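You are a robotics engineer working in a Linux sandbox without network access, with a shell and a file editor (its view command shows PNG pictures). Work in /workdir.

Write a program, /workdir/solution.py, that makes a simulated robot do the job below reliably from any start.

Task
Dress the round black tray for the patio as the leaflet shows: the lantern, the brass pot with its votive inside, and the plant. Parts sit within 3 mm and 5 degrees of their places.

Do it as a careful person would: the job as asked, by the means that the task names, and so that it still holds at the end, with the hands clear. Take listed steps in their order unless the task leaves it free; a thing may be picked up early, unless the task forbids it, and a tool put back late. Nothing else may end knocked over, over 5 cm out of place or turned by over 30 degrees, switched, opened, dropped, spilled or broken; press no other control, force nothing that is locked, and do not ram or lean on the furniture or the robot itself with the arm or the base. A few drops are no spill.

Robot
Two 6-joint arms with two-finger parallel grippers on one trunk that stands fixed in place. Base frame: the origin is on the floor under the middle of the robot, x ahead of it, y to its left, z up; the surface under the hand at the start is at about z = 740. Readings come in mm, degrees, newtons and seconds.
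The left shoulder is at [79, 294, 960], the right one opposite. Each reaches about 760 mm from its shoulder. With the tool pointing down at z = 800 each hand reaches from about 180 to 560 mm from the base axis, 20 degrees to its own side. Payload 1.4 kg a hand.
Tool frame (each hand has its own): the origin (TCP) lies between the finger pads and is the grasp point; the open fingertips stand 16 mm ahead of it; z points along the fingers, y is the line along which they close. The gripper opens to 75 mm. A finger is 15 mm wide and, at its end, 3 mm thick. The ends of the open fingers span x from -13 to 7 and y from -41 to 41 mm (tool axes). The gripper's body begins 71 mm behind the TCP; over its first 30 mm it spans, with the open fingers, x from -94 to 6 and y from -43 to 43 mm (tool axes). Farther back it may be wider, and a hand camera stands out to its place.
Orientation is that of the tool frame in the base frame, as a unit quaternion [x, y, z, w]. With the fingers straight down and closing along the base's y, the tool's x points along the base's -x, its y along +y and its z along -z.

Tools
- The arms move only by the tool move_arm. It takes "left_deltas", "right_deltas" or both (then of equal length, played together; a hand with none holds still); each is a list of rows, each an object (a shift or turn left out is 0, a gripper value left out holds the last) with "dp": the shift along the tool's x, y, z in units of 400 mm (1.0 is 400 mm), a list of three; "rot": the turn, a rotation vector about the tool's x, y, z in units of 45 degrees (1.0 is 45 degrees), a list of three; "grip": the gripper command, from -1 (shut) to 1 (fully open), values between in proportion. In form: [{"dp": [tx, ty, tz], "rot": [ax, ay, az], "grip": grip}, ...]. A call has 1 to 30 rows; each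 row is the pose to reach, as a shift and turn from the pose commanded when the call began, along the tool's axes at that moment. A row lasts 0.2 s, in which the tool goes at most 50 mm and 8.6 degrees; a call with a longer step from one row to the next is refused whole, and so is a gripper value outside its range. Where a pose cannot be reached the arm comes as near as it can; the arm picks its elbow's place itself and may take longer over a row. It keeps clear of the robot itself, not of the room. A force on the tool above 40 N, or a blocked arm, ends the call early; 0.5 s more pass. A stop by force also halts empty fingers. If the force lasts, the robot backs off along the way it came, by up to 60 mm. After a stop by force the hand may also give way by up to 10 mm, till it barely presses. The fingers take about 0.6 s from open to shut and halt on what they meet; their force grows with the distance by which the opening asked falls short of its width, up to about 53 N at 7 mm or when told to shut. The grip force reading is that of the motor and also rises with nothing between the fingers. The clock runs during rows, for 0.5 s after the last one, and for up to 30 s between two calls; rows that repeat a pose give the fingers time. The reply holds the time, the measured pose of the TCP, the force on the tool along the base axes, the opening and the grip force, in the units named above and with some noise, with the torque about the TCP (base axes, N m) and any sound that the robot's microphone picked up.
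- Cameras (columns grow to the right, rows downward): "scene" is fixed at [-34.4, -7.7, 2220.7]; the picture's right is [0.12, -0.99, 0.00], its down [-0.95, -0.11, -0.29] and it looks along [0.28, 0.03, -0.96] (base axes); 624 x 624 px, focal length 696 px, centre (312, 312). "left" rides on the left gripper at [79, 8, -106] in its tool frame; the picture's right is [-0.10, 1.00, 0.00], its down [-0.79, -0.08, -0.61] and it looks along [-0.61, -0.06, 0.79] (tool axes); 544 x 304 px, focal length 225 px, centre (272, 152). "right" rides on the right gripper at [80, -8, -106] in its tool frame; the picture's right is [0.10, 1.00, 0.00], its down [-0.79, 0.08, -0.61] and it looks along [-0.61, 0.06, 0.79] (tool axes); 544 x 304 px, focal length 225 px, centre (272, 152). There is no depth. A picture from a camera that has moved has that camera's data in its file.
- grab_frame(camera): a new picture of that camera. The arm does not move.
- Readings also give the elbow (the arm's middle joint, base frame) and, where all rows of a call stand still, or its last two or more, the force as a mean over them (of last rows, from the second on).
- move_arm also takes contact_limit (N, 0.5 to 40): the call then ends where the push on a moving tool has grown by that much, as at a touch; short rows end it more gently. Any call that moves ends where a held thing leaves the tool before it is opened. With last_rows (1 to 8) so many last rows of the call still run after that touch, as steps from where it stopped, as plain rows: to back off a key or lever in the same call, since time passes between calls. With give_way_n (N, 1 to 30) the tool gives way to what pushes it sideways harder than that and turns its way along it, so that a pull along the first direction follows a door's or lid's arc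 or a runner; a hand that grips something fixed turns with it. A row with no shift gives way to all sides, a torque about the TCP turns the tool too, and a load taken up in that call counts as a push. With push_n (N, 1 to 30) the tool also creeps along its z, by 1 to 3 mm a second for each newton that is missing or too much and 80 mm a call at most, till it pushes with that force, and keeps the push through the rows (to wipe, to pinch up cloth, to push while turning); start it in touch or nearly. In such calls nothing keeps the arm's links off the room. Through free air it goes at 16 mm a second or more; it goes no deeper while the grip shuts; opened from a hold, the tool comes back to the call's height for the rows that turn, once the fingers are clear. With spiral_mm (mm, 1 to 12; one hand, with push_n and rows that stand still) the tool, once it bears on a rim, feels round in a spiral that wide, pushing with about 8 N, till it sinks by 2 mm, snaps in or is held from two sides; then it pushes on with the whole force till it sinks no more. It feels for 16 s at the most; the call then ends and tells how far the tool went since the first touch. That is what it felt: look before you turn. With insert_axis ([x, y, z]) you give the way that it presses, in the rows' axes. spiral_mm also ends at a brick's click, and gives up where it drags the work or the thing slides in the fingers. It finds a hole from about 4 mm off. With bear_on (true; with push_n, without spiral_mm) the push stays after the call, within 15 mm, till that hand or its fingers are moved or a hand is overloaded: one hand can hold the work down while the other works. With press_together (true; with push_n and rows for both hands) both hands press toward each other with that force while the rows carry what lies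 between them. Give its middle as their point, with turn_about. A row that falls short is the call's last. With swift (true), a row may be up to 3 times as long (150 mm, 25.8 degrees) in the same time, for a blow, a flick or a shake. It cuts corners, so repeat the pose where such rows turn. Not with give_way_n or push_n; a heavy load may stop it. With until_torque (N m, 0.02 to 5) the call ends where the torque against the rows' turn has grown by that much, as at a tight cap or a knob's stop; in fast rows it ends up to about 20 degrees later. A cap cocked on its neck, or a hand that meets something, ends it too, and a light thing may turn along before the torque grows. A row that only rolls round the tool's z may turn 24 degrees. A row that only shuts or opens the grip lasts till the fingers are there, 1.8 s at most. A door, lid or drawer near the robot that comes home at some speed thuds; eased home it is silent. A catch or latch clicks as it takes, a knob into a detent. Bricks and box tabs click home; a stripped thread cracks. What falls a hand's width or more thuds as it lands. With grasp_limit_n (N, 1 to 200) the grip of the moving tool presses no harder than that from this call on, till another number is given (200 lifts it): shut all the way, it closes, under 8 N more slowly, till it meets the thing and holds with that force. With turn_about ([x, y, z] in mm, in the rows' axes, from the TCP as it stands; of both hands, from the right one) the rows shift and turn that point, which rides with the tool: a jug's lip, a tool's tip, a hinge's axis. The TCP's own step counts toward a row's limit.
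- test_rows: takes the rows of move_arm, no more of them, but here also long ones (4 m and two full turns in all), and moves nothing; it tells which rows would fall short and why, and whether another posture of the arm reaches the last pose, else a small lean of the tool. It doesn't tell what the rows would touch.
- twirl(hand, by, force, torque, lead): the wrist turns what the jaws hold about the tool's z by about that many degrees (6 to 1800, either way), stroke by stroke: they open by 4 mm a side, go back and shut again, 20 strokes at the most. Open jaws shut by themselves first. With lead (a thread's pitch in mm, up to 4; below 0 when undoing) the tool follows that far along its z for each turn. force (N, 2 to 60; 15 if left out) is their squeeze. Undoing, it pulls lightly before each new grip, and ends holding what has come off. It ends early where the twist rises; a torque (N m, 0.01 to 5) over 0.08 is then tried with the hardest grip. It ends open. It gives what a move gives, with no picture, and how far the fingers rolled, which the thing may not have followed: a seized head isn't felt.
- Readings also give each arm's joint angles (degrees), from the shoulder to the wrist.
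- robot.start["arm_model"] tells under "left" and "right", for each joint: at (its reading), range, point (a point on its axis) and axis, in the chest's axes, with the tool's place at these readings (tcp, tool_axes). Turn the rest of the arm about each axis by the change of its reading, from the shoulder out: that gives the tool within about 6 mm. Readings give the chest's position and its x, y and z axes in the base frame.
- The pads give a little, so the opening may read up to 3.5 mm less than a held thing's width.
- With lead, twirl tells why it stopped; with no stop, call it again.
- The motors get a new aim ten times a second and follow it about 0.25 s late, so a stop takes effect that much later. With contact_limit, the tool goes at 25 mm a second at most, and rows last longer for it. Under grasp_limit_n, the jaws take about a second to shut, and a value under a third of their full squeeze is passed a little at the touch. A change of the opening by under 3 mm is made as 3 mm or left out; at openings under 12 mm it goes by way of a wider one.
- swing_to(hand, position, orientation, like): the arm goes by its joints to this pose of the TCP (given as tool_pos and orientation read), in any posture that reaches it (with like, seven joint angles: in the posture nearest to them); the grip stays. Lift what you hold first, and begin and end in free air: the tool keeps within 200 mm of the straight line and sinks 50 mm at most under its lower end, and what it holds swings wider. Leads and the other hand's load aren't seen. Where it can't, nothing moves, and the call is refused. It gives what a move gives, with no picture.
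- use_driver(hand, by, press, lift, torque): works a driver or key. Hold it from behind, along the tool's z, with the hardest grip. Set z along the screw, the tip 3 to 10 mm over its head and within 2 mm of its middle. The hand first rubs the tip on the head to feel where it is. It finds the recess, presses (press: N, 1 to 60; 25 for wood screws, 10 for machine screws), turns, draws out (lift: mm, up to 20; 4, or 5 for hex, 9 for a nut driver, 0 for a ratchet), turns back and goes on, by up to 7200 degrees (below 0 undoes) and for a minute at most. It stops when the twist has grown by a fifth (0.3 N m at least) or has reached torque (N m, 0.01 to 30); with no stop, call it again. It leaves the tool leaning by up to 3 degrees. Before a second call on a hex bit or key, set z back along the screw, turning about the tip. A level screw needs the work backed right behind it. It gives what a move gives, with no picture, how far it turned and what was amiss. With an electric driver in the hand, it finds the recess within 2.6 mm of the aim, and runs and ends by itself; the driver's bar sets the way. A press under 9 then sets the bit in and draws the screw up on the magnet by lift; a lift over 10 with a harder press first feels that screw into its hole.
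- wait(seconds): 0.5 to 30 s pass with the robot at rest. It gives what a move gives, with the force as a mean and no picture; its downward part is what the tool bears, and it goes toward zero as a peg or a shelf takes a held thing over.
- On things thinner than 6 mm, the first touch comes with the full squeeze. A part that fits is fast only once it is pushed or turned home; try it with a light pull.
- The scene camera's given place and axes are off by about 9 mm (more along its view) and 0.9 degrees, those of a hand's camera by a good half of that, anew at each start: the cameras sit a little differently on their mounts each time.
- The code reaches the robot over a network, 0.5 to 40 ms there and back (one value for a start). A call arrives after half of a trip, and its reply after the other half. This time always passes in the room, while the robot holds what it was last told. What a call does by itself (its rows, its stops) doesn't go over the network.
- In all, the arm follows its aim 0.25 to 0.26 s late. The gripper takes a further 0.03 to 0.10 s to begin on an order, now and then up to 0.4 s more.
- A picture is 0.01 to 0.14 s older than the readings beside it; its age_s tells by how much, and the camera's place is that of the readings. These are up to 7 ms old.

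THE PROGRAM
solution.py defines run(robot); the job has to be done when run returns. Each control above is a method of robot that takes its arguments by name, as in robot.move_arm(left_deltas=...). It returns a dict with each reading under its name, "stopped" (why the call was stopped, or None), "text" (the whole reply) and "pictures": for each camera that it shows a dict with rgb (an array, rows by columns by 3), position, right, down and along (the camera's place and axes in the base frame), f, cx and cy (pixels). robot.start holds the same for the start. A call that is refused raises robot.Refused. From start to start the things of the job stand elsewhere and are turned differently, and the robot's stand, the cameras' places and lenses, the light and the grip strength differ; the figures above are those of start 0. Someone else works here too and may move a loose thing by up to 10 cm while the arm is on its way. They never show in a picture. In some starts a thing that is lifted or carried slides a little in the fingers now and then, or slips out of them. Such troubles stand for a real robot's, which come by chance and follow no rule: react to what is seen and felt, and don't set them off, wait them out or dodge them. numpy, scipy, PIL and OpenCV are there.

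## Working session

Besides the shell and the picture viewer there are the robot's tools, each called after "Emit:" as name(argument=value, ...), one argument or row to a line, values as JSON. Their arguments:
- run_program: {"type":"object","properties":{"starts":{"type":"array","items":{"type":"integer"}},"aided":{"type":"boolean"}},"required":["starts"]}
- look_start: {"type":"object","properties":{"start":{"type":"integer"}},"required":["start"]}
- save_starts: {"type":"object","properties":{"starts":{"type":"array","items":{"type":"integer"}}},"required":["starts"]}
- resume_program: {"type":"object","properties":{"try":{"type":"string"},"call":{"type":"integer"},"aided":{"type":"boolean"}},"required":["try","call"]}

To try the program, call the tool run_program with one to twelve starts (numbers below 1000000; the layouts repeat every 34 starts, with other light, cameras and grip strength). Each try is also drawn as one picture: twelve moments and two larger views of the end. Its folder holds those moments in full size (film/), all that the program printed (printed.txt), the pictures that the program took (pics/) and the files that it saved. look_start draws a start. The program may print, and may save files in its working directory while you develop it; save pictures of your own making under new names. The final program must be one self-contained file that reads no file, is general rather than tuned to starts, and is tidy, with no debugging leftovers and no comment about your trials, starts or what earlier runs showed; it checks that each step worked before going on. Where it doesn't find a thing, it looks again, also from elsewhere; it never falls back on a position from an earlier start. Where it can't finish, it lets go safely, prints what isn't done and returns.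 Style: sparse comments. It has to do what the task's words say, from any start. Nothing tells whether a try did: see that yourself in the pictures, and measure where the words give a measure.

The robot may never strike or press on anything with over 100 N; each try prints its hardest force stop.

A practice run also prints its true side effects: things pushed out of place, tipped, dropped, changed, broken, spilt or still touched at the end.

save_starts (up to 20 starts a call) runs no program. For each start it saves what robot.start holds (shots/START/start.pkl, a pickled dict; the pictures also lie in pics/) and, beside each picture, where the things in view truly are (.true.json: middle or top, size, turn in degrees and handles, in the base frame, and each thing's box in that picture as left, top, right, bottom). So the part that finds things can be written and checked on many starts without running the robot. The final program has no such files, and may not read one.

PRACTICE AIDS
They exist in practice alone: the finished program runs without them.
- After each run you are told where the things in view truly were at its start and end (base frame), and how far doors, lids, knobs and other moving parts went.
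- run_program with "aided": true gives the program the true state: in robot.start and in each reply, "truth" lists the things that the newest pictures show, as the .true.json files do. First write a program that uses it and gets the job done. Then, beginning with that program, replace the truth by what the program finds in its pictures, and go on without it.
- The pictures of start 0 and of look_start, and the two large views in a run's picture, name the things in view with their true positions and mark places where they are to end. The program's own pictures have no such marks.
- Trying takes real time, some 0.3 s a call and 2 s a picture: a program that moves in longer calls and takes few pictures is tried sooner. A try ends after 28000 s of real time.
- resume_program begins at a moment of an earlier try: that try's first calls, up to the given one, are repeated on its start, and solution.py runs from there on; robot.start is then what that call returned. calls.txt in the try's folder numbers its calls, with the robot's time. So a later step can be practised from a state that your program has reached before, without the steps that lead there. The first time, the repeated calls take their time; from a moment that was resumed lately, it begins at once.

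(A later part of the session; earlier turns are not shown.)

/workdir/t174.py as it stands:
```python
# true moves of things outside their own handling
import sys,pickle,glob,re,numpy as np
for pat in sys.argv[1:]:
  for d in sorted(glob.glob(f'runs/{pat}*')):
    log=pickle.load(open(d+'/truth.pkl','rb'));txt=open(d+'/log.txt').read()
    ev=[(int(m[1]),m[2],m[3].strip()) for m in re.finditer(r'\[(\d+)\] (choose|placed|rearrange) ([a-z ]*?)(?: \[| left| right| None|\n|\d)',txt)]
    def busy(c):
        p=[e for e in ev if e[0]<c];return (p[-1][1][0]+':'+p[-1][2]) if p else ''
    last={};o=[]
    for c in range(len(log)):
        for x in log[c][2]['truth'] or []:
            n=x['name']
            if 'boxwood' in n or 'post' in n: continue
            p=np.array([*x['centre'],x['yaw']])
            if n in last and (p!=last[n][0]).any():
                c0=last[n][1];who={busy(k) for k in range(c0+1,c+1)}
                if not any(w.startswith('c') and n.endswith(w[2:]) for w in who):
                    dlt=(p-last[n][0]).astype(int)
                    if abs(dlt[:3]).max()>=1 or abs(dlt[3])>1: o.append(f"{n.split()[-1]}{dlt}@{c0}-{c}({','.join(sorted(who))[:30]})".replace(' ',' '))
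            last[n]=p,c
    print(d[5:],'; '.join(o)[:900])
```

```bash
cd /workdir && python t113.py 034 053; echo; python t113.py 049 053; python t174.py 053 050; cat src/g_hands.py
```

```text
('candle', 'left') 30 placed mean [-0.4   0.27] sd [0.62 0.62] | last mean [-0.43  0.3 ] sd [0.67 0.61] max [1.7  2.02 2.02]
('lantern base', 'left') 29 placed mean [-0.04  0.25] sd [0.68 0.67] | last mean [0.03 0.15] sd [0.64 0.72] max [1.3 1.7 1.7]
('lantern base', 'right') 1 placed mean [0.1 1.7] sd [0. 0.] | last mean [1.1 0.7] sd [0. 0.] max [1.3]
('lantern lid', 'left') 30 placed mean [-0.3  0.1] sd [0.8  0.71] | last mean [-0.33  0.13] sd [0.84 0.67] max [1.92 1.92 2.02]
('planter', 'left') 5 placed mean [ 0.3 -0.5] sd [0.  0.4] | last mean [ 0.3 -0.5] sd [0.  0.4] max [0.42 0.42 1.33]
('planter', 'right') 29 placed mean [ 0.16 -0.23] sd [0.86 0.74] | last mean [ 0.27 -0.37] sd [1.   0.98] max [2.32 2.4  2.64]
('pot', 'left') 12 placed mean [-0.38  1.28] sd [0.64 0.49] | last mean [-0.13  1.03] sd [0.69 0.69] max [1.77 2.22 2.56]
('pot', 'right') 22 placed mean [-0.03 -0.44] sd [0.86 0.57] | last mean [ 0.25 -0.39] sd [0.89 0.58] max [1.88 1.88 2.48]
('pot lid', 'left') 2 placed mean [0.2 0.7] sd [0.5 0.5] | last mean [0.2 0.7] sd [0.5 0.5] max [0.36 1.39]
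('pot lid', 'right') 32 placed mean [-0.24 -0.08] sd [0.7  0.94] | last mean [-0.27 -0.02] sd [0.68 0.93] max [1.93 2.22 2.59]
('sleeve', 'left') 30 placed mean [0.1  0.03] sd [0.73 0.75] | last mean [0.07 0.07] sd [0.8  0.71] max [1.7  1.92 2.02]
('votive', 'left') 30 placed mean [ 0.37 -0.47] sd [0.83 1.01] | last mean [ 0.33 -0.43] sd [0.84 0.98] max [2.22 2.48 2.48]
053_start632 tray[0 1 0 0]@64-65(c:planter); pot[-1 -1  0  0]@226-227(c:votive)
053_start633 pot[0 1 0 0]@185-186(c:votive); pot[0 1 0 0]@194-195(c:votive); pot[0 1 0 0]@230-231(c:votive); pot[ 0 -1  0  0]@238-239(c:votive); pot[ 1 -2  0  0]@254-255(c:votive); planter[ 0 -1  0  0]@433-434(c:sleeve)
053_start634 sleeve[0 2 0 0]@162-163(c:votive); sleeve[-1  0  0  0]@164-165(c:votive); sleeve[0 1 0 0]@166-167(c:votive); candle[ 0 -1  0  0]@259-260(c:sleeve); pot[1 0 0 0]@311-312(c:pot lid)
053_start635 candle[ 0 -1  0  0]@327-328(c:sleeve); base[ 0 -1  0  0]@372-373(c:sleeve); candle[1 0 0 0]@372-373(c:sleeve); pot[0 1 1 0]@406-407(c:pot lid); votive[0 1 1 0]@406-407(c:pot lid); pot[ 0  0 -1  1]@408-409(c:pot lid); votive[ 0  0 -1  1]@408-409(c:pot lid); votive[1 0 0 0]@415-416(c:pot lid); block[-2  0  0  1]@652-653(r:)
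053_start636 planter[ 0 -1  0  0]@206-207(c:candle); candle[1 0 0 0]@248-249(c:sleeve)
053_start637 base[ 1 -1  0  0]@238-239(c:sleeve)
053_start638 pot[1 0 0 0]@294-295(c:pot lid); planter[ 1  0  0 -1]@519-520(c:sprig); block[3 2 0 1]@671-672(r:)
053_start639 votive[-1  0  0  0]@269-270(c:pot lid)
053_start640 
053_start641 planter[ 0 -1  0  0]@284-285(c:sleeve); block[0 4 0 2]@422-423(c:sprig)
050_start612 
050_start613 
050_start614 
050_start615 base[ 1 -1  0  1]@272-273(c:sleeve); tray[1 0 0 0]@312-313(c:pot lid)
050_start616 base[ 0 -1  0  0]@275-276(c:sleeve)
050_start617 pot[1 0 0 0]@308-309(c:sleeve); votive[1 0 0 0]@342-343(c:pot lid); pot[ 0 -1  0  0]@344-345(c:pot lid); votive[ 0 -1  0 -1]@344-345(c:pot lid); pot[0 1 0 0]@351-352(c:pot lid); votive[0 1 0 0]@351-352(c:pot lid); lid[0 1 0 0]@522-523(c:sprig)
050_start618 pot[1 0 0 0]@160-161(c:votive); pot[-1  0  0  0]@267-268(c:pot lid); pot[1 0 0 0]@269-270(c:pot lid); candle[1 0 0 0]@299-300(c:lantern lid); planter[-1  0  0  0]@621-622(c:sprig)
050_start619 pot[ 0 -1  0  0]@224-225(c:votive); votive[ 0 -1  0  0]@352-353(c:pot lid); pot[ 3 -1  0  0]@354-355(c:pot lid); votive[ 3 -1  0  0]@354-355(c:pot lid); pot[ 1 -1  0  0]@511-512(c:votive)
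050_start620 finial[ 0 70  0  0]@169-169(); finial[  0 -70   0   0]@169-170(c:votive); finial[ 0 70  0  0]@170-170(); finial[  0 -70   0   0]@170-171(c:votive); finial[ 0 70  0  0]@171-171(); finial[  0 -70   0   0]@171-172(c:votive); finial[ 0 70  0  0]@172-172(); finial[  0 -70   0   0]@172-173(c:votive); finial[ 0 70  0  0]@173-173(); finial[  0 -70   0   0]@173-174(c:votive); finial[ 0 70  0  0]@174-174(); finial[  0 -70   0   0]@174-175(c:votive); finial[ 0 70  0  0]@175-175(); finial[  0 -70   0   0]@175-176(c:votive); finial[ 0 70  0  0]@176-176(); finial[  0 -70   0   0]@176-177(c:votive); finial[ 0 70  0  0]@177-177(); finial[  0 -70   0   0]@177-178(c:votive); finial[ 0 70  0  0]@178-178(); finial[  0 -70   0   0]@178-179(c:votive); finial[ 0 70  0  0]@179-179(); pot[ 0 -1  0  0]@186-187(c:votive); finial[  0 -70   0   0]@179-225(c:candle,c:sleeve,c:votive,p:c); candle[1 0 0 0]@254-255(c:sl
050_start621 candle[0 1 0 0]@301-302(c:sleeve); candle[ 1 -1  0  0]@304-305(c:sleeve); pot[ 0  1  0 -1]@341-342(c:pot lid)


# ---------------------------------------------------------------- handling

AROUND = spin(Z, np.arange(0, 360, 10) * RAD)


class Hold:
    """A way to hold a thing: tool poses in its frame, each with a cost, to be turned about its axis."""

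    def __init__(self, grasps, width, depth, newtons, least=None, spare=26):
        self.grasps, self.width, self.depth, self.newtons = grasps, width, depth, newtons
        self.least, self.opening = least or max(width - 6, 1), min(width + spare, OPEN)


def upright_hold(wall, width, tips, top, newtons, blind=0.):
    """By a wall of this radius, or with 0 across the middle, from the height of the tips up to the top.

    blind: the cost of the flattest grasps, if they leave little of the thing in the camera's view.
    """
    grasps = []
    for pitch, side in itertools.product(np.array([-35, -25, -15, 0, 8, 16, 24, 32, 40, 48]) * RAD, (1, -1) if wall else (0,)):
        T = spin(Y, np.pi - pitch)
        pad = carry(T, subdivide(FINGER[:7] * [1, 0, 1], 1))
        lift = tips - pad[:, Z].min()
        inside = pad[pad[:, Z] + lift < top, X]
        middle = (inside.min() + inside.max()) / 2 + .37 * (top - tips) * max(pitch, 0) if wall else carry(T, np.array([[-1., 0, 7]]))[0, X]
        grasps.append((shift(-middle, side * wall, lift) @ T, ((pitch - 13 * RAD) / (30 * RAD)) ** 2 + blind * (pitch > 36 * RAD)))
    return Hold(grasps, width, top - tips, newtons)


def slanted(height, slant, deep=6):
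    """A grasp across the axis, with the fingers at this angle to it."""
    return shift(z=height) @ spin(Y, np.pi - slant * RAD) @ shift(1, 0, -deep)


def lying_hold(height, width, newtons):
    slants = 42, 48, 54, 62, 75, 90, 110, 126, 135
    return Hold([(slanted(height, side * slant, 7), 0) for slant in slants for side in (1, -1)], width, 30, newtons, spare=22)


HOLDS = {'planter': upright_hold(53.7, 5.2, 80.5, 97, 200), 'pot': upright_hold(50.5, 4, 38, 61.5, 200),
         'sleeve': upright_hold(51.1, 5.8, 124, 149.5, 200, 6), 'lantern base': upright_hold(0, 56.4, 10.5, 27.5, 35),
         'votive': upright_hold(0, 40, 21, 43.5, 20), 'candle': upright_hold(0, 46, 52, 90, 25),
         'pot lid': upright_hold(0, 16, 29, 44.5, 35), 'lantern lid': upright_hold(0, 22, 27.5, 42.5, 35),
         'sprig': Hold([(slanted(70 + slant / 3, slant), (slant - 48) / 16) for slant in (48, 55, 62, 69, 76)], 37, 34, 8, 27, 27)}
BY_LEAVES = Hold([(slanted(height + 6 * (slant < 50), side * slant), abs(slant - 90) / 40 + abs(height - 100) / 4)
                  for height in (100, 112) for slant in (90, 70, 110, 56, 130, 48, 42, 37, 141) for side in (1, -1)], 37, 34, 8, 27, 27)
BY_STEM = Hold([(slanted(max(height - less, 9), side * slant, 8), 1 + abs(slant - 90) / 40 + less / 15) for less in (0, 18, 37)
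                for height, slant in ((32, 90), (42, 108), (22, 72), (46, 122), (14, 55), (46, 134), (12, 45), (46, 145), (10, 36), (46, 157))
                if less < height for side in (1, -1)], 7, 16, 15, 2, 22)
ASKEW = Hold([(slanted(height, side * slant, deep) @ spin(Z, skew * RAD), dislike + abs(skew) / 6)
              for skew in (0, 12, -12, 24, -24, 42, -42) for height, deep, dislike in ((106, 8, 3), (102, 14, 4.5), (110, 15, 8), (118, 8, 15))
              for slant in (36, 42, 48, 55, 64, 78) for side in (1, -1)], 37, 30, 8, 22, 33)
TURNING = {'sprig': (BY_LEAVES, BY_STEM, ASKEW), 'votive': [lying_hold(24, 40, 20)], 'candle': [lying_hold(50, 46, 25)]}


class Seat:
    """Where a part belongs: on its host, so far down inside a rim, and to be brought in from so high.

    root: the seat on the tray that it stands over.
    """

    def __init__(self, host, offset, depth=0., clear=0., root=None, leeway=1.):
        self.host, self.offset, self.depth, self.hover = host, np.array(offset), depth, max(clear + 14, depth + 32)
        self.root, self.leeway = root or self, leeway + .3 * bool(depth)

    def spot(self):
        return self.host.spot() + (self.host.pose()[:3, :3] @ self.offset if self.host.name == 'planter' else self.offset)

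    def target(self):
        """The spot to aim at: within its play, toward where the plan has it."""
        off = (self.root.spot() - self.spot()) * [1, 1, 0]
        return self.spot() + off / max(1.4, norm(off))

    def holds(self, sprig):
        return sprig.T is not None and norm(sprig.spot() - self.spot()) < 6 and sprig.tilt() < 10 * RAD

    def miss(self, thing):
        """How far a thing is beside and above its seat."""
        off = thing.spot() - self.spot()
        dbg('over', thing.name, off, thing.tilt() / RAD)
        return norm(off[:2]), off[Z]


class Hands(Planner):
    """Picking parts up and setting them down."""

    def __init__(self, robot):
        super().__init__(robot)
        self.seats, self.placed, self.failed_grasps = {}, {}, []

    def vanished(self):
        """The loose parts that have shown not to be where they were."""
        return [part for part in map(self.parts.get, self.seats) if part.missed and not part.holder and part not in self.placed]

    def go(self, arm, goal, opening=None, level=TABLE):
        """While a part may stand anywhere, moves pass above its height."""
        hang = arm.tool()[Z, 3] - arm.held.spot()[Z] if arm.held else 16
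        super().go(arm, goal, opening, max([level] + [TABLE + part.shape.height + hang + 20 for part in self.vanished()]))

    def stack(self, seat):
        """The parts that have been placed over the same spot of the tray, from the bottom up."""
        return [thing for thing, its in self.placed.items() if its.root is seat.root]

    def sighted(self, view, thing, least=.5):
        fit = view.fits.get(thing)
        if thing in self.sprigs and (not fit or fit.count < 28):
            return self.leafy(view, thing)
        return bool(fit and fit.likeness > least)

    @staticmethod
    def backed(tools, way, up=UP):
        """Tool poses drawn back this far, as near to a direction as the plane of the fingers allows."""
        across = tools[..., :3, 1]
        return pose(tools[..., :3, :3], tools[..., :3, 3] + way * unit(up - across * (across @ up)[..., None]))

    @staticmethod
    def way_in(thing):
        """The direction that the fingers come from: along the axis of a thing that is held by its wall."""
        return UP if thing.name in TURNING else thing.pose()[:3, 2]

    def headroom(self, thing):
        """How far a part has to rise to come out of its seat, if it is in there."""
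        seat = self.seats.get(thing.name)
        if not (seat and seat.depth and seat.host.T is not None):
            return 0
        off = thing.spot() - seat.spot()
        return np.clip(seat.hover - off[Z], 0, seat.hover) if norm(off[:2]) < 30 else 0

    def stand_cost(self, arm, tools, rise, opening, thing, up=UP, extra=0., limit=None):
        """How awkward it is to come down to each of these tool poses. After setbacks, chance has a say.

        With a limit, only the best pose is sought, and only if it costs less than that.
        """
        q = arm.solve(self.backed(tools, np.array([0, rise / 2, rise])[:, None, None], up))
        least = np.where(within(q, 2 * RAD).all(0) & (tools[:, Z, Z] < .1), self.strain(q[0]) + .7 * self.strain(q[2]), np.inf)
        least += extra + .7 * min(self.setbacks, 3) * (self.random.random(len(least)) + self.random.random())
        order, cost = np.argsort(least)[:np.isfinite(least).sum()], np.full(len(least), np.inf)
        order = order[(carry(tools[order], hand_dots(opening))[..., Z] - HAND_RADII).min(1) > TABLE]
        for k in np.split(order, range(40, len(order), 40)) if len(order) else ():
            if limit is not None and least[k[0]] + .2 > min(limit, cost.min()):
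                break
            room = self.clearance(arm, q[:, k], opening, [thing], TABLE, True).min(0)
            cost[k] = least[k] + np.where(room > 1.5, np.maximum(1 - room / 20, 0) ** 2 * 5, np.inf)
        return cost

    def take_cost(self, arm, thing, hold, grasp, limit=None):
        """How awkward a grasp is from each side, counting also what would hide the thing from the camera, and past failures."""
        tools, rise = thing.pose() @ AROUND @ grasp, max(hold.depth + 25, self.headroom(thing))
        sight = carry(tools, np.outer([.25, .4, .55, .7, .85], arm.lens()[:3, 3]))
        hidden = np.min([shape.distance(carry(inverse(T), sight)) for shape, T in self.bodies([thing])], (0, 2)) < 3
        failures = sum((norm((tools - T)[:, :3, 3], axis=1) < 25) & (norm((tools - T)[:, :3, :3], axis=(1, 2)) < .45) for T in self.failed_grasps)
        return self.stand_cost(arm, tools, rise, hold.opening, thing, self.way_in(thing), 4. * hidden + 3. * failures, limit)

    def seat_cost(self, arm, thing, seat, grasp):
        hold = HOLDS[thing.name]
        tools = shift(*seat.spot()) @ AROUND @ grasp
        unsteady = 3 * np.nan_to_num(np.maximum(1 - (arm.solve(tools)[:, 2] - STRETCHED) / (35 * RAD), 0)) ** 2
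        return tools, self.stand_cost(arm, tools, max(seat.hover, hold.depth + 12), hold.width + 10, thing, extra=unsteady)

    def choose(self, thing, seat, arms):
        """The cost, arm and grasp of the best way to take a thing that also suits its seat, if it has one."""
        hold, options = HOLDS[thing.name], [(np.inf, None, None)]
        for arm, (grasp, dislike) in itertools.product(arms, hold.grasps):
            cost = self.take_cost(arm, thing, hold, grasp) + dislike
            if seat and np.isfinite(cost).any():
                leaving = self.seat_cost(arm, thing, seat, grasp)[1]
                cost += 1.5 * (np.tile(leaving.reshape(4, -1).min(0), 4) if thing is self.planter else leaving.min())
            options.append((cost.min(), arm, AROUND[cost.argmin()] @ grasp))
        cost, arm, grasp = min(options, key=lambda option: option[0])
        dbg('choose', thing.name, arm and arm.name, cost, 'pitch', arm and np.arccos(-grasp[2, 2]) / RAD)
        return cost, arm, grasp

    def way_out(self, arm):
        """The shift that takes the gripped thing off its place: up, unless something hangs over it."""
        if arm.held not in self.sprigs or arm.held.tilt() < 45 * RAD:
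            return UP * (45 if arm.held in self.sprigs else max(self.headroom(arm.held), 24))
        inward = unit((arm.shoulder - arm.held.spot()) * [1, 1, 0]) * np.interp(arm.q[2] - STRETCHED, (10 * RAD, 25 * RAD), (12, 0))
        ways = np.vstack([30 * UP + inward, circle(75, 8, np.arange(0, 360, 20) * RAD)])
        q = np.nan_to_num([arm.solve(shift(*share * ways.T) @ arm.tool()) for share in (.2, .4, .6, .8, 1)])
        room = np.where(within(q).all(0), self.clearance(arm, q, floor=TABLE - 30), -99)
        return ways[0 if room[-1, 0] > min(8, room[0, 0] + 5) else np.argmax(np.minimum(room, 25).mean(0) + room.min(0))]

    def take(self, arm, thing, hold, grasp):
        """Grips a thing and lifts it, making sure at each stage that it is still there."""
        start, up = thing.pose(), self.way_in(thing)
        socketed = thing in self.sprigs and thing.tilt() < 8 * RAD

        def goal():
            return (upright(thing.pose()) if socketed else thing.pose()) @ grasp

        def mind_others():
            for other in self.vanished():
                if other is not thing and self.setbacks < 5:
                    raise Trouble(f'the {other.name} is not where it was')

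        def confirm(least):
            if not self.sighted(self.look(arm, thing), thing, least - .03 * self.setbacks) or norm(thing.spot() - start[:3, 3]) > 20:
                thing.missed += 1
                raise Trouble(f'the {thing.name} is not where it was')
            mind_others()

        mind_others()
        self.failed_grasps.append(goal())
        self.park(self.other(arm))
        self.go(arm, arm.solve(self.backed(goal(), hold.depth + 25, up)), hold.opening)
        arm.hold = hold
        for way in (hold.depth + 4, 0):
            confirm(.45)
            arm.glide(self.backed(goal(), way, up), 3.)
        thing.shaded = True
        for allowed in (1.5, 2.5, 3.5, 5) if socketed else (4, 5, 6, 7 + self.setbacks):
            confirm(.35)
            dbg('at grasp', gap(arm.tool(), goal()) / sigmas(1, 1))
            if norm(gap(arm.tool(), goal())[:3]) < allowed:
                break
            arm.glide(goal(), touching=True)
        else:
            raise Trouble(f'the fingers are not around the {thing.name}')
        arm.grip(0, hold.newtons)
        dbg('gripped', thing.name, arm.width)
        tool = arm.tool()
        skew = np.cross(tool[:3, 1], thing.T[:3, 2]) * (tool[:3, 1] @ thing.T[:3, 2]) * (hold is ASKEW or socketed)
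        thing.nudge(lever((thing.spot() - tool[:3, 3]) * (not socketed)) @ np.r_[0, 0, 0, skew])
        thing.loosen((2, 2, .7), np.array([1.5, 1.5, 3]) + abs(skew) / RAD / 3, tool[:3, 3])
        for below in self.stack(self.seats[thing.name]) if self.headroom(thing) else ():
            below.loosen((1.5, 1.5, 0))
        self.look(arm, thing)
        if not arm.grips():
            raise Trouble(f'the {thing.name} is not in the fingers')
        thing.hand_to(arm)
        arm.glide(shift(*self.way_out(arm)) @ arm.tool(), 3., touching=True)
        self.check_load(arm, .6, 2)
        self.failed_grasps.pop()
        dbg('lifted', thing.name, arm.width, gap(thing.T, inverse(grasp)) / sigmas(1, 1))

    def check_load(self, arm, mm, degrees, *others, eye=None):
        """Looks how the held thing lies in the fingers now."""
        thing = arm.held
        thing.loosen((mm, mm, mm + .5), degrees)
        self.look(eye or arm, *others, thing)
        if not arm.grips() or thing.missed > 1:
            raise Trouble(f'the {thing.name} has slipped')
        for other in others:
            if other.missed > 1:
                raise Trouble(f'the {other.name} is not where it was')

    def aim(self, arm, tool, spot):
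        """The tool pose near this one in which the held thing stands upright on a spot."""
        R = upright(tool @ arm.held.T)[:3, :3]
        if arm.held is self.planter:
            R = turn([0, 0, -wrap(np.arctan2(R[1, 0], R[0, 0]), np.pi / 2)]) @ R
        return pose(R, spot) @ inverse(arm.held.T)

    def approaches(self, arm, seat):
        """Tool poses for setting the held thing down, the best first."""
        tools, cost = self.seat_cost(arm, arm.held, seat, inverse(arm.held.T))
        cost += .1 * np.nan_to_num(abs(arm.solve(tools) - arm.q)[:, 5])
        if arm.held is self.planter and seat.leeway < 5:
            cost[np.arange(len(cost)) % 9 > 0] = np.inf
        if not np.isfinite(cost).any():
            raise Trouble(f'the {arm.held.name} cannot be brought to its place')
        return tools[np.argsort(cost)[:np.isfinite(cost).sum()]]

    def second_opinion(self, arm, seat, bearings=(None,)):
        """Has the other hand look at the held part from the side. False if it finds no place to look from."""
        thing, watcher, seen = arm.held, self.other(arm), False
        for bearing in bearings:
            try:
                self.view_from(watcher, thing.spot() + [0, 0, 5], 190 + thing.shape.height / 2, 55,
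                               bearing=bearing, row=80, through=[thing, *self.stack(seat)])
            except Trouble:
                continue
            self.check_load(arm, 1.5 * (not seen), 2 * (not seen), seat.host, eye=watcher)
            seat.miss(thing)  # dbg
            seen = True
        return seen

    def lower(self, arm, seat):
        """Brings the held part down on its seat, again and again until it sits right.

        The aim learns from misses: in the air (drift), on the seat's rim (shy) and inside it (lead).
        The other hand watches the foot of the tall sleeve all the way.
        """
        thing, tool, watcher, watched = arm.held, self.approaches(arm, seat)[0], self.other(arm), False
        drift, shy, lead = np.zeros((3, 3))

        def move(height):
            above = thing.spot()[Z] - seat.spot()[Z]
            touching = min(height, above) < seat.depth + 1.5
            if touching and height > max(above, seat.depth):
                arm.glide(shift(z=height + 3 - above) @ arm.tool(), touching=True)
            spot = seat.target() - drift - (shy if height > 0 else lead)
            arm.glide(self.aim(arm, tool, spot + [0, 0, height]), touching=height < seat.depth + 1.5)
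            for other in self.stack(seat) if touching else ():
                other.loosen((.8, .8, 0))
            self.check_load(arm, .2, .5, seat.host)
            if watched:
                self.check_load(arm, 0, 0, seat.host, eye=watcher)
            seat.miss(thing)  # dbg
            off = thing.spot() - seat.target() + shy * (height > 0)
            if height > seat.depth or not seat.depth:
                drift[:2] = np.clip(drift[:2] + .35 * np.clip(off[:2], -2, 2), -2.5, 2.5)
            elif off[Z] > seat.depth - 2.5:
                shy[:2] = np.clip(shy[:2] + .7 * off[:2] / max(norm(off[:2]), 1), -1.3, 1.3)
            elif height < 0:
                lead[:2] = np.clip(lead[:2] + .55 * np.clip(off[:2], -2, 2), -1.6, 1.6)
            dbg('aim', drift[:2], shy[:2], lead[:2], level=2)
            return norm(off[:2]), off[Z]

        self.go(arm, arm.solve(shift(z=seat.hover) @ tool))
        self.check_load(arm, .3, .7, seat.host)
        for attempt in range(8):
            if seat.depth and attempt in {'pot lid': (0, 2, 4), 'sleeve': ()}.get(thing.name, (1, 3)):
                move(seat.hover)
                self.second_opinion(arm, seat)
                self.park(watcher)
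            if attempt == 0 or seat.depth:
                move(seat.depth + 16)
            if thing.name == 'sleeve' and attempt % 2 == 0:
                watched = self.second_opinion(arm, seat, watcher.side * np.roll([165, 85], attempt // 2) * RAD)
            for more in (0, .3, .6, .9) if seat.depth else (1.5, 3):
                if move(seat.depth + 6)[0] < 1 + more:
                    break
            if seat.depth > 12 and move(seat.depth - 6)[1] > seat.depth - 2.5:
                continue
            beside, above = move(-1.5)
            if above > 1.5 and beside < seat.leeway:
                beside, above = move(-3)
            if beside < seat.leeway + .1 * attempt and above < 3 and thing.tilt() < 3 * RAD:
                return
        raise Trouble(f'the {thing.name} does not go into its place')

    def let_go(self, arm):
        """Opens the fingers and draws them clear."""
        thing, hold = arm.held, arm.hold
        if thing:
            thing.hand_to(None)
        arm.grip(min(hold.width + 13, OPEN) if thing else hold.opening)
        if thing:
            thing.loosen(1.5, 1.5)
        arm.hold = None
        arm.glide(self.backed(arm.tool(), hold.depth + 12, self.way_in(thing) if thing else UP), 4.)

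    def sink(self, arm):
        """Lowers the held thing straight down, as far as there is room."""
        tools = shift(z=-np.arange(0, 240, 1.5)) @ arm.tool()
        q = arm.solve(tools)
        free = within(q, -RAD) & (self.clearance(arm, np.nan_to_num(q)) > -1)
        arm.glide(tools[max(free.argmin() - 1, 0)], touching=True)

    def free_spots(self, arm, thing, avoid=None):
        """Places on the table where a part has room to stand, the best first."""
        x, y = grid(np.arange(-60, 260, 40.), arm.side * np.arange(230, 480, 40.))
        spots = self.tray.spot() + np.c_[x, y, 0 * x]
        room = np.min([shape.distance(carry(inverse(T), spots + [0, 0, 10])) for shape, T in self.solids([thing])], 0) - thing.shape.radius
        worth = np.minimum(room, 70) - .05 * norm(spots - thing.spot(), axis=1)
        if avoid:
            worth += .3 * np.minimum(norm(spots - avoid.spot(), axis=1), 300)
        order = np.argsort(-worth)
        return spots[order[room[order] > 12]]

    def set_aside(self, arm, avoid=None):
        """Stands the held part on a free stretch of the table. False if the arm cannot."""
        for spot in self.free_spots(arm, arm.held, avoid):
            seat = Seat(self.tray, spot - self.tray.spot(), leeway=10)
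            if self.seat_cost(arm, arm.held, seat, inverse(arm.held.T))[1].min() < 9 + min(self.setbacks, 3):
                tool = self.approaches(arm, seat)[0]
                self.go(arm, arm.solve(self.aim(arm, tool, spot + [0, 0, 25])))
                self.check_load(arm, .5, 1)
                arm.glide(self.aim(arm, tool, spot - [0, 0, 2]), touching=True)
                thing = arm.held
                self.let_go(arm)
                self.rest(thing, self.tray, seat.spot, 100.)
                self.look(arm, thing)
                return True
        return False

    def beds(self, arm, thing):
        """Free places on the table to lay a thing, those from which it is easily set upright first, and their costs."""
        x, y, heading = grid(np.arange(-120, 200, 40.), arm.side * np.arange(210, 460, 40.), np.arange(0, 360, 20) * RAD)
        beds = shift(*(self.tray.spot() + np.c_[x, y, 0 * x]).T) @ spin(Z, heading) @ thing.shape.on_side
        skin = carry(beds, thing.shape.skin)
        room = np.min([shape.distance(carry(inverse(T), skin)).min(1) for shape, T in self.solids([thing])], 0)
        beds, room = beds[room > 15], room[room > 15]
        grasp = HOLDS['sprig'].grasps[1][0] if thing in self.sprigs else TURNING.get(thing.name, [HOLDS[thing.name]])[0].grasps[2][0]
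        cost = np.minimum(self.stand_cost(arm, beds @ grasp, 60, OPEN, thing), 10) + 3 * np.maximum(1 - room / 50, 0)
        return beds[np.argsort(cost)], np.sort(cost)

    def laying(self, arm, thing, hold, grasp, beds, costs, limit):
        """The cost and tool pose of the best way to lay a thing down with this grasp, or to let it go just over the table."""
        tools = (beds[:, None] @ AROUND[::2] @ grasp).reshape(-1, 4, 4)
        extra = costs.repeat(len(AROUND) // 2) + 4 * tools[:, Z, Y] ** 2
        for lift in 0, 10:
            cost = self.stand_cost(arm, shift(z=lift) @ tools, hold.depth + 20, hold.width + 14, thing, extra=extra + lift / 3, limit=limit)
            if np.isfinite(cost).any():
                return cost.min(), shift(z=lift) @ tools[cost.argmin()]
        return np.inf, None

    def rearrangement(self, arm, thing):
        """The cost, hold and grasp of the best way to stand a part up, or to lay a thing out better, or at least nearer."""
        beds, costs = self.beds(arm, thing)
        upright = (shift(*self.free_spots(arm, thing)[:24].T)[:, None] @ AROUND[::2]).reshape(-1, 4, 4)
        best = np.inf, None, None
        for hold in TURNING.get(thing.name, [HOLDS[thing.name]]):
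            for grasp, dislike in hold.grasps:
                if dislike > best[0]:
                    continue
                taking = self.take_cost(arm, thing, hold, grasp, best[0] - dislike) + dislike
                left = best[0] - taking.min() if np.isfinite(taking).any() else 0
                if left > 0:
                    putting = min(self.laying(arm, thing, hold, grasp, beds[:60], costs[:60], min(left, 12))[0], 12)
                    if thing not in self.sprigs:
                        putting = self.stand_cost(arm, upright @ grasp, 40, hold.opening, thing, limit=8).min(initial=putting + 8)
                    if putting < left:
                        best = taking.min() + putting, hold, AROUND[taking.argmin()] @ grasp
        return best

    def lay_down(self, arm):
        """Lays the held thing on a free stretch of the table."""
        thing, grasp = arm.held, inverse(arm.held.T)
        grasp = spin(Z, -np.arctan2(-grasp[X, Y], grasp[Y, Y])) @ grasp
        beds, costs = self.beds(arm, thing)
        tool = self.laying(arm, thing, arm.hold, grasp, beds[:400], costs[:400], np.inf)[1]
        if tool is None:
            raise Trouble(f'there is no free place for the {thing.name}')
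        swings = arm.hold is BY_STEM  # the leaves may sink, and must not catch on anything
        self.go(arm, arm.solve(shift(z=25) @ tool), level=TABLE + 150 * swings)
        self.check_load(arm, 1, 2)
        self.sink(arm)
        self.let_go(arm)
        thing.loosen((8, 8, 3), (2, 2, 3))
        self.look(arm, thing)

    def put_down(self, arm, avoid=None):
        if self.headroom(arm.held) > 10:
            arm.glide(shift(z=self.headroom(arm.held)) @ arm.tool(), 3., touching=True)
        if arm.held not in self.sprigs and self.set_aside(arm, avoid):
            return
        if arm.held.name not in TURNING:
            raise Trouble(f'there is no free place for the {arm.held.name}')
        self.lay_down(arm)
Traceback (most recent call last):
  File "/workdir/t113.py", line 20, in <module>
    if p: first[p[1]] = true[p[1]] - true['tray'] - PLAN[p[1]]
                                     ~~~~^^^^^^^^
KeyError: 'tray'
```

```bash
cd /workdir && ls runs/054_start643 runs/054_start643/film; grep -n "over planter" runs/053_start632/log.txt | head -20
```

```text
runs/054_start643:
calls.txt
film
film.png
pics
printed.txt
solution.py

runs/054_start643/film:
00_0s.png
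01_36s.png
02_68s.png
03_144s.png
04_213s.png
05_268s.png
06_379s.png
07_489s.png
08_678s.png
09_938s.png
10_1042s.png
11_1208s.png
350:[119] over planter [-1.17  0.72 16.81] 0.17
355:[121] over planter [-1.21 -0.25  5.77] 0.16
360:[123] over planter [ 0.22 -0.25  0.08] 0.22
369:[128] over planter [ 0.21 -0.76  0.01] 0.02
```

View /workdir/runs/054_start643/film.png

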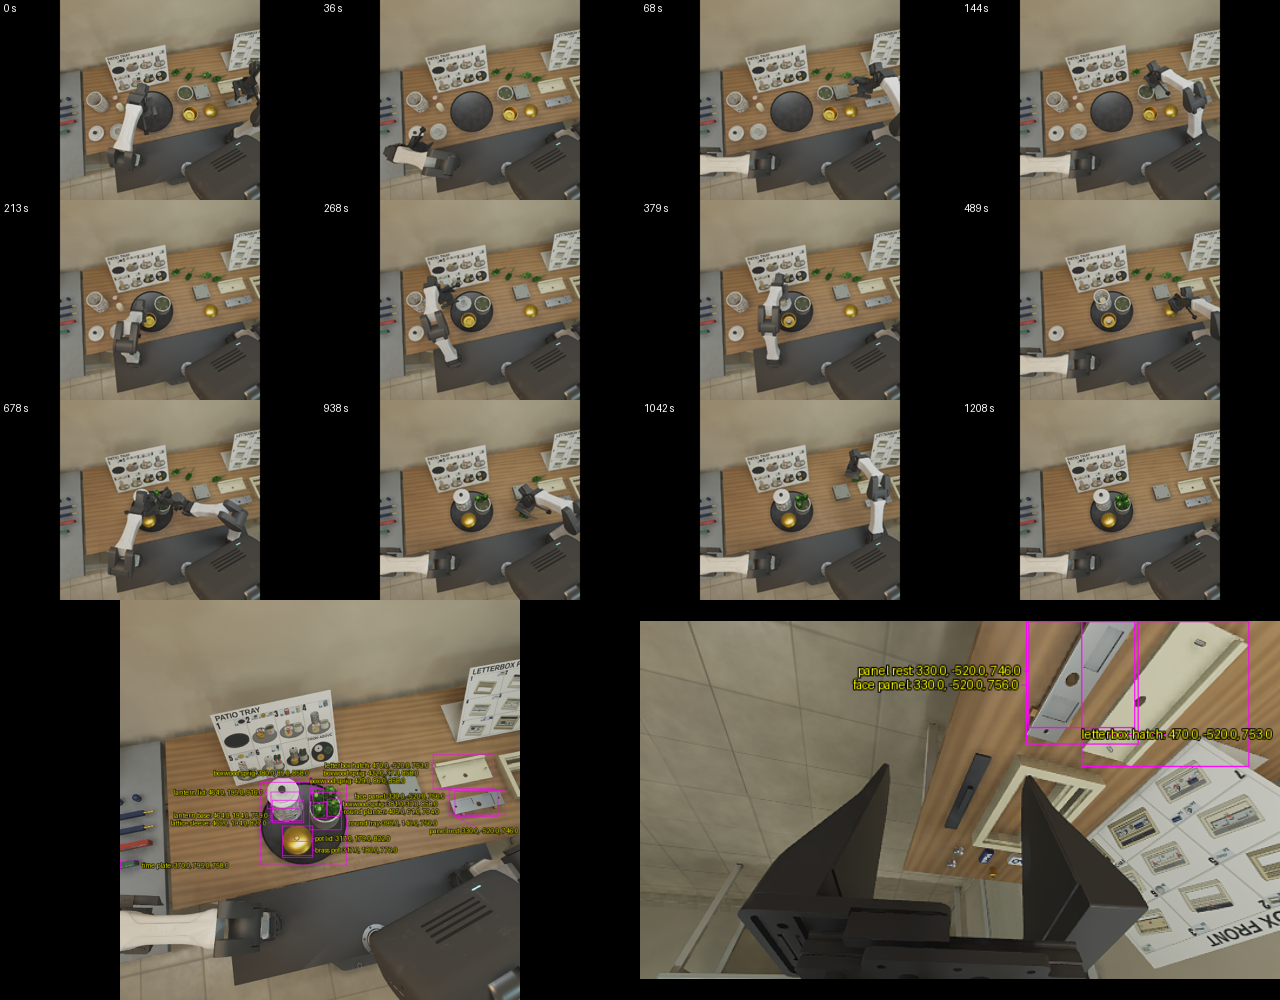

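```bash
cd /workdir && sed -n 335,385p runs/053_start632/log.txt | cut -c1-220; cat dev/hooks.py | head -120
```

```text
[110] at grasp [ 0.18  0.31  0.09 -0.09 -0.23 -0.13]
[112] gripped planter 4.6
[113] look 50 right plar:299/99 blok:67/96 tray:17/100 leat:21/62 sprg:22/100 sprg:26/100 lane:15/73 cane:25/80
[113]      | planter true [ 379 -221  800] t13 y-95 err [13.3 -0.2 -0.8] t12.8
    [114] play r 10 q [ -2.96  19.56 110.48  39.81  19.12 -22.59] err [-0.08 -0.13  0.04  0.26  0.11  0.08] way [ 0 -1 -1  1  0  0]
[115] look 51 right plar:297/99 blok:63/95 tray:15/100 leat:25/60 sprg:25/96 sprg:24/100 lane:23/74 cane:19/74 vote:18/67
[115]      | planter true [ 378 -221  824] t13 y-95 err [12.4  0.2 -0.4] t12.9
[115] lifted planter 4.6 [-0.2   0.21 -1.5  -0.46 -0.08  0.03]
    [115] go right 2 [ 405.22 -144.57  872.56] [ 24.44  21.59 103.19  41.39   0.71  -3.74]
    [116] play r 16 q [ 24.43  21.66 103.41  41.53   0.81  -3.8 ] err [-0.02  0.07  0.22  0.14  0.1  -0.06] way [ 1  1 -1  1 -1  1]
[117] look 52 right tray:54/85 plar:299/98 leat:62/95 sprg:32/97 lane:40/75 sprg:20/85 slee:31/55 cane:39/85 vote:36/86
[117]      | tray true [362 -12 750] t0 y-90 err [12.8  0.4 -0.4] t0.2 | planter true [ 370 -100  825] t0 y-90 err [12.5  1.2 -0.9] t0.3
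    [118] play r 8 q [ 24.73  22.79 105.4   38.21   1.22  -3.4 ] err [ 0.08 -0.14  0.07  0.26  0.11  0.29] way [ 1  1  1 -1  1  1]
[119] look 53 right tray:55/80 plar:298/99 leat:66/98 sprg:34/97 lane:32/75 sprg:20/95 slee:28/50 cane:42/86 vote:36/86
[119]      | tray true [362 -12 750] t0 y-90 err [12.8  0.5 -0.4] t0.2 | planter true [369 -96 811] t0 y-90 err [12.5  0.4 -0.9] t0.2
[119] over planter [-1.17  0.72 16.81] 0.17
    [119] aim [-0.41  0.25] [0. 0.] [0. 0.]
    [120] play r 6 q [ 24.4   23.98 106.44  36.14   1.1   -4.3 ] err [-0.1   0.06  0.    0.19 -0.01 -0.41] way [-1  1  1 -1 -1 -1]
[121] look 54 right tray:60/80 plar:299/99 leat:68/100 sprg:34/100 lane:30/70 sprg:18/83 slee:28/32 cane:46/85 vote:36/86
[121]      | tray true [362 -12 750] t0 y-90 err [12.9  0.5 -0.4] t0.1 | planter true [369 -97 800] t0 y-89 err [12.5  0.6 -0.9] t0.2
[121] over planter [-1.21 -0.25  5.77] 0.16
    [121] aim [-0.83  0.16] [0. 0.] [0. 0.]
    [122] play r 5 q [ 24.21  24.71 106.82  35.01   1.    -3.6 ] err [-0.02 -0.04 -0.29  0.54  0.09  0.12] way [-1  1  1 -1 -1  1]
[123] look 55 right tray:62/92 plar:298/99 leat:70/96 sprg:34/100 lane:27/70 sprg:18/89 slee:26/38 cane:46/85 vote:36/86
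[123]      | tray true [362 -12 750] t0 y-90 err [12.9  0.5 -0.4] t0.1 | planter true [370 -98 794] t0 y-90 err [13.   1.5 -0.6] t0.2
[123] over planter [ 0.22 -0.25  0.08] 0.22
    [123] aim [-0.76  0.08] [0. 0.] [0. 0.]
    [125] play r 9 q [ 24.27  22.3  103.    40.8    0.88  -3.6 ] err [ 0.    0.22 -0.31  0.04  0.01 -0.  ] way [ 0 -1 -1  1  0  0]
[126] look 56 right tray:105/90 plar:355/99 leat:66/95 sprg:32/100 lane:34/74 sprg:20/90 slee:31/58 cane:50/98 vote:36/83
[126]      | tray true [362 -12 750] t0 y-90 err [12.9  0.5 -0.4] t0.1 | planter true [370 -98 794] t0 y-90 err [12.8  1.1 -0.7] t0.0
    [126] go right 1 [ 349.45  -86.07 1011.7 ] [ 52.76   9.7   93.27  74.01 -21.14 -98.31]
    [127] play r 26 q [ 52.85   9.79  93.19  74.   -21.18 -98.2 ] err [ 0.09  0.09 -0.08 -0.01 -0.04  0.11] way [ 1 -1  1 -1 -1 -1]
[128] look 57 right tray:230/97 plar:248/100 leat:23/91 pott:173/90 blok:24/100 lane:49/76 potd:54/83 land:46/80 cane:45/93 vote:38/79
[128]      | tray true [362 -12 750] t0 y-90 err [12.9  0.5 -0.4] t0.1 | planter true [370 -98 794] t0 y-90 err [12.8  1.  -0.7] t0.0
[128] over planter [ 0.21 -0.76  0.01] 0.02
[128] placed planter [('planter', np.float64(0.8))]
    [128] go right 1 [ 256.15 -212.87  866.35] [ 52.33  18.56 125.38  61.16 -26.73 -40.62]
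    [129] play r 14 q [ 52.42  18.39 125.5   61.01 -26.89 -40.6 ] err [ 0.09 -0.16  0.12 -0.15 -0.16  0.02] way [-1  1  1 -1  1  1]
[130] look 58 right pott:309/97 tray:44/86 plar:129/98 sprg:26/96
[130]      | pot true [ 265 -280  771] t0 y16 err [12.6  0.1 -0.5] t0.2
[130] choose pot right 0.13 pitch 8.0
[130] choose pot right 0.13 pitch 8.0
    [130] go right 1 [ 291.38 -328.9   842.18] [ -4.91   2.18 135.    38.49   3.2  -25.72]
    [131] play r 18 q [ -5.03   2.1  134.97  38.37   3.28 -25.81] err [-0.11 -0.08 -0.03 -0.12  0.08 -0.08] way [-1 -1  1 -1  1  1]
[132] look 59 right pott:341/95 tray:55/71 blok:159/99 plar:90/87 sprg:23/100 lane:18/72 cane:21/95
[132]      | pot true [ 265 -280  771] t0 y16 err [12.7  0.2 -0.4] t0.1
    [133] play r 9 q [ -4.73   5.7  137.09  32.79   3.68 -26.11] err [ 0.25  0.13 -0.27  0.16  0.22 -0.03] way [ 1  1  1 -1  1 -1]
[134] look 60 right pott:357/92 potd:17/100 tray:39/67 blok:162/94 plar:65/94 sprg:21/95 lane:15/73 cane:15/100
[134]      | pot true [ 265 -280  771] t0 y16 err [12.7  0.2 -0.3] t0.1
    [135] play r 11 q [ -4.61  10.53 139.91  25.09   3.29 -26.1 ] err [-0.02  0.08 -0.07 -0.05 -0.05  0.  ] way [ 1  1  1 -1 -1  0]
[136] look 61 right pott:346/91 potd:29/100 tray:27/74 blok:136/97 sprg:17/100
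# dev hooks: logging + overlays
import pickle as _pk, os as _os, sys as _sys, time as _time
np.set_printoptions(precision=2,suppress=True,linewidth=220)
class DBG: out=_sys.stdout; level=1; n=0; draw=True; dir='.'; call=0; truth=[]; snaps={}; snap=False
_ALL={**SHAPES,"prop":PROP,"slab":SLAB[0]};_NAMES={id(s):n for n,s in _ALL.items()}
def _shape(n): return _ALL[n]
Shape.__reduce__=lambda s:(_shape,(_NAMES[id(s)],))
_HOLDS=[*HOLDS.values(),BY_LEAVES,BY_STEM,ASKEW,*TURNING["votive"],*TURNING["candle"]]
def _hold(k): return _HOLDS[k]
Hold.__reduce__=lambda s:(_hold,(_HOLDS.index(s),))
def dbg(*a,level=1,trace=False):
    if trace:
        import traceback;a=(*a,'Error',traceback.format_exc())
    if level<=DBG.level or DBG.out is not _sys.stdout: print(('' if level==1 else '    ')+f'[{DBG.call}]',*[round(float(x),2) if isinstance(x,(float,np.floating)) else x for x in a],file=DBG.out,flush=True)
def overlay(job,view,z=2):
    im=cv2.resize(view.rgb,None,fx=z,fy=z,interpolation=cv2.INTER_CUBIC);cam=view.camera
    for t in job.known():
        f=view.fits.get(t);T=inverse(cam)@t.pose()
        if f is None: continue
        col=(0,255,0) if f.match>.45 else (255,0,0)
        for p,d in zip(pixels(carry(T,f.edges[:,:3])),f.d): cv2.circle(im,tuple(((p+.5)*z*8-4).astype(int)),5,col if abs(d)<.9 else (255,0,255),-1,cv2.LINE_AA,3)
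    return im
def dbg_view(job,view,when,first=()):
    if when=='before':
        DBG.n+=1
        if DBG.snap:
            r=job.robot;job.robot=None;DBG.snaps[DBG.call]=_pk.dumps((job,view.arm,first));job.robot=r
        return
    dbg('look',DBG.n,view.arm.name,' '.join(f"{t.name[:3]}{t.name[-1]}:{f.count}/{f.match*100:.0f}" for t,f in view.fits.items() if f))
    o=''
    for t in first:
        if t.T is None: continue
        c=(t.pose()@[0,0,t.shape.height/2,1])[:3];m=[x for x in DBG.truth if x['name'].endswith(t.name)]
        if m: x=min(m,key=lambda x:norm(c-x['centre']));o+=f" | {t.name} true {np.array(x['centre']).astype(int)} t{x['tilt']} y{x['yaw']:.0f} err {np.round(c-x['centre'],1)} t{t.tilt()/RAD:.1f}"
    if o: dbg('   ',o)
    if DBG.draw: cv2.imwrite(f'{DBG.dir}/v{DBG.call:03d}.jpg',overlay(job,view)[...,::-1],[1,85])
```

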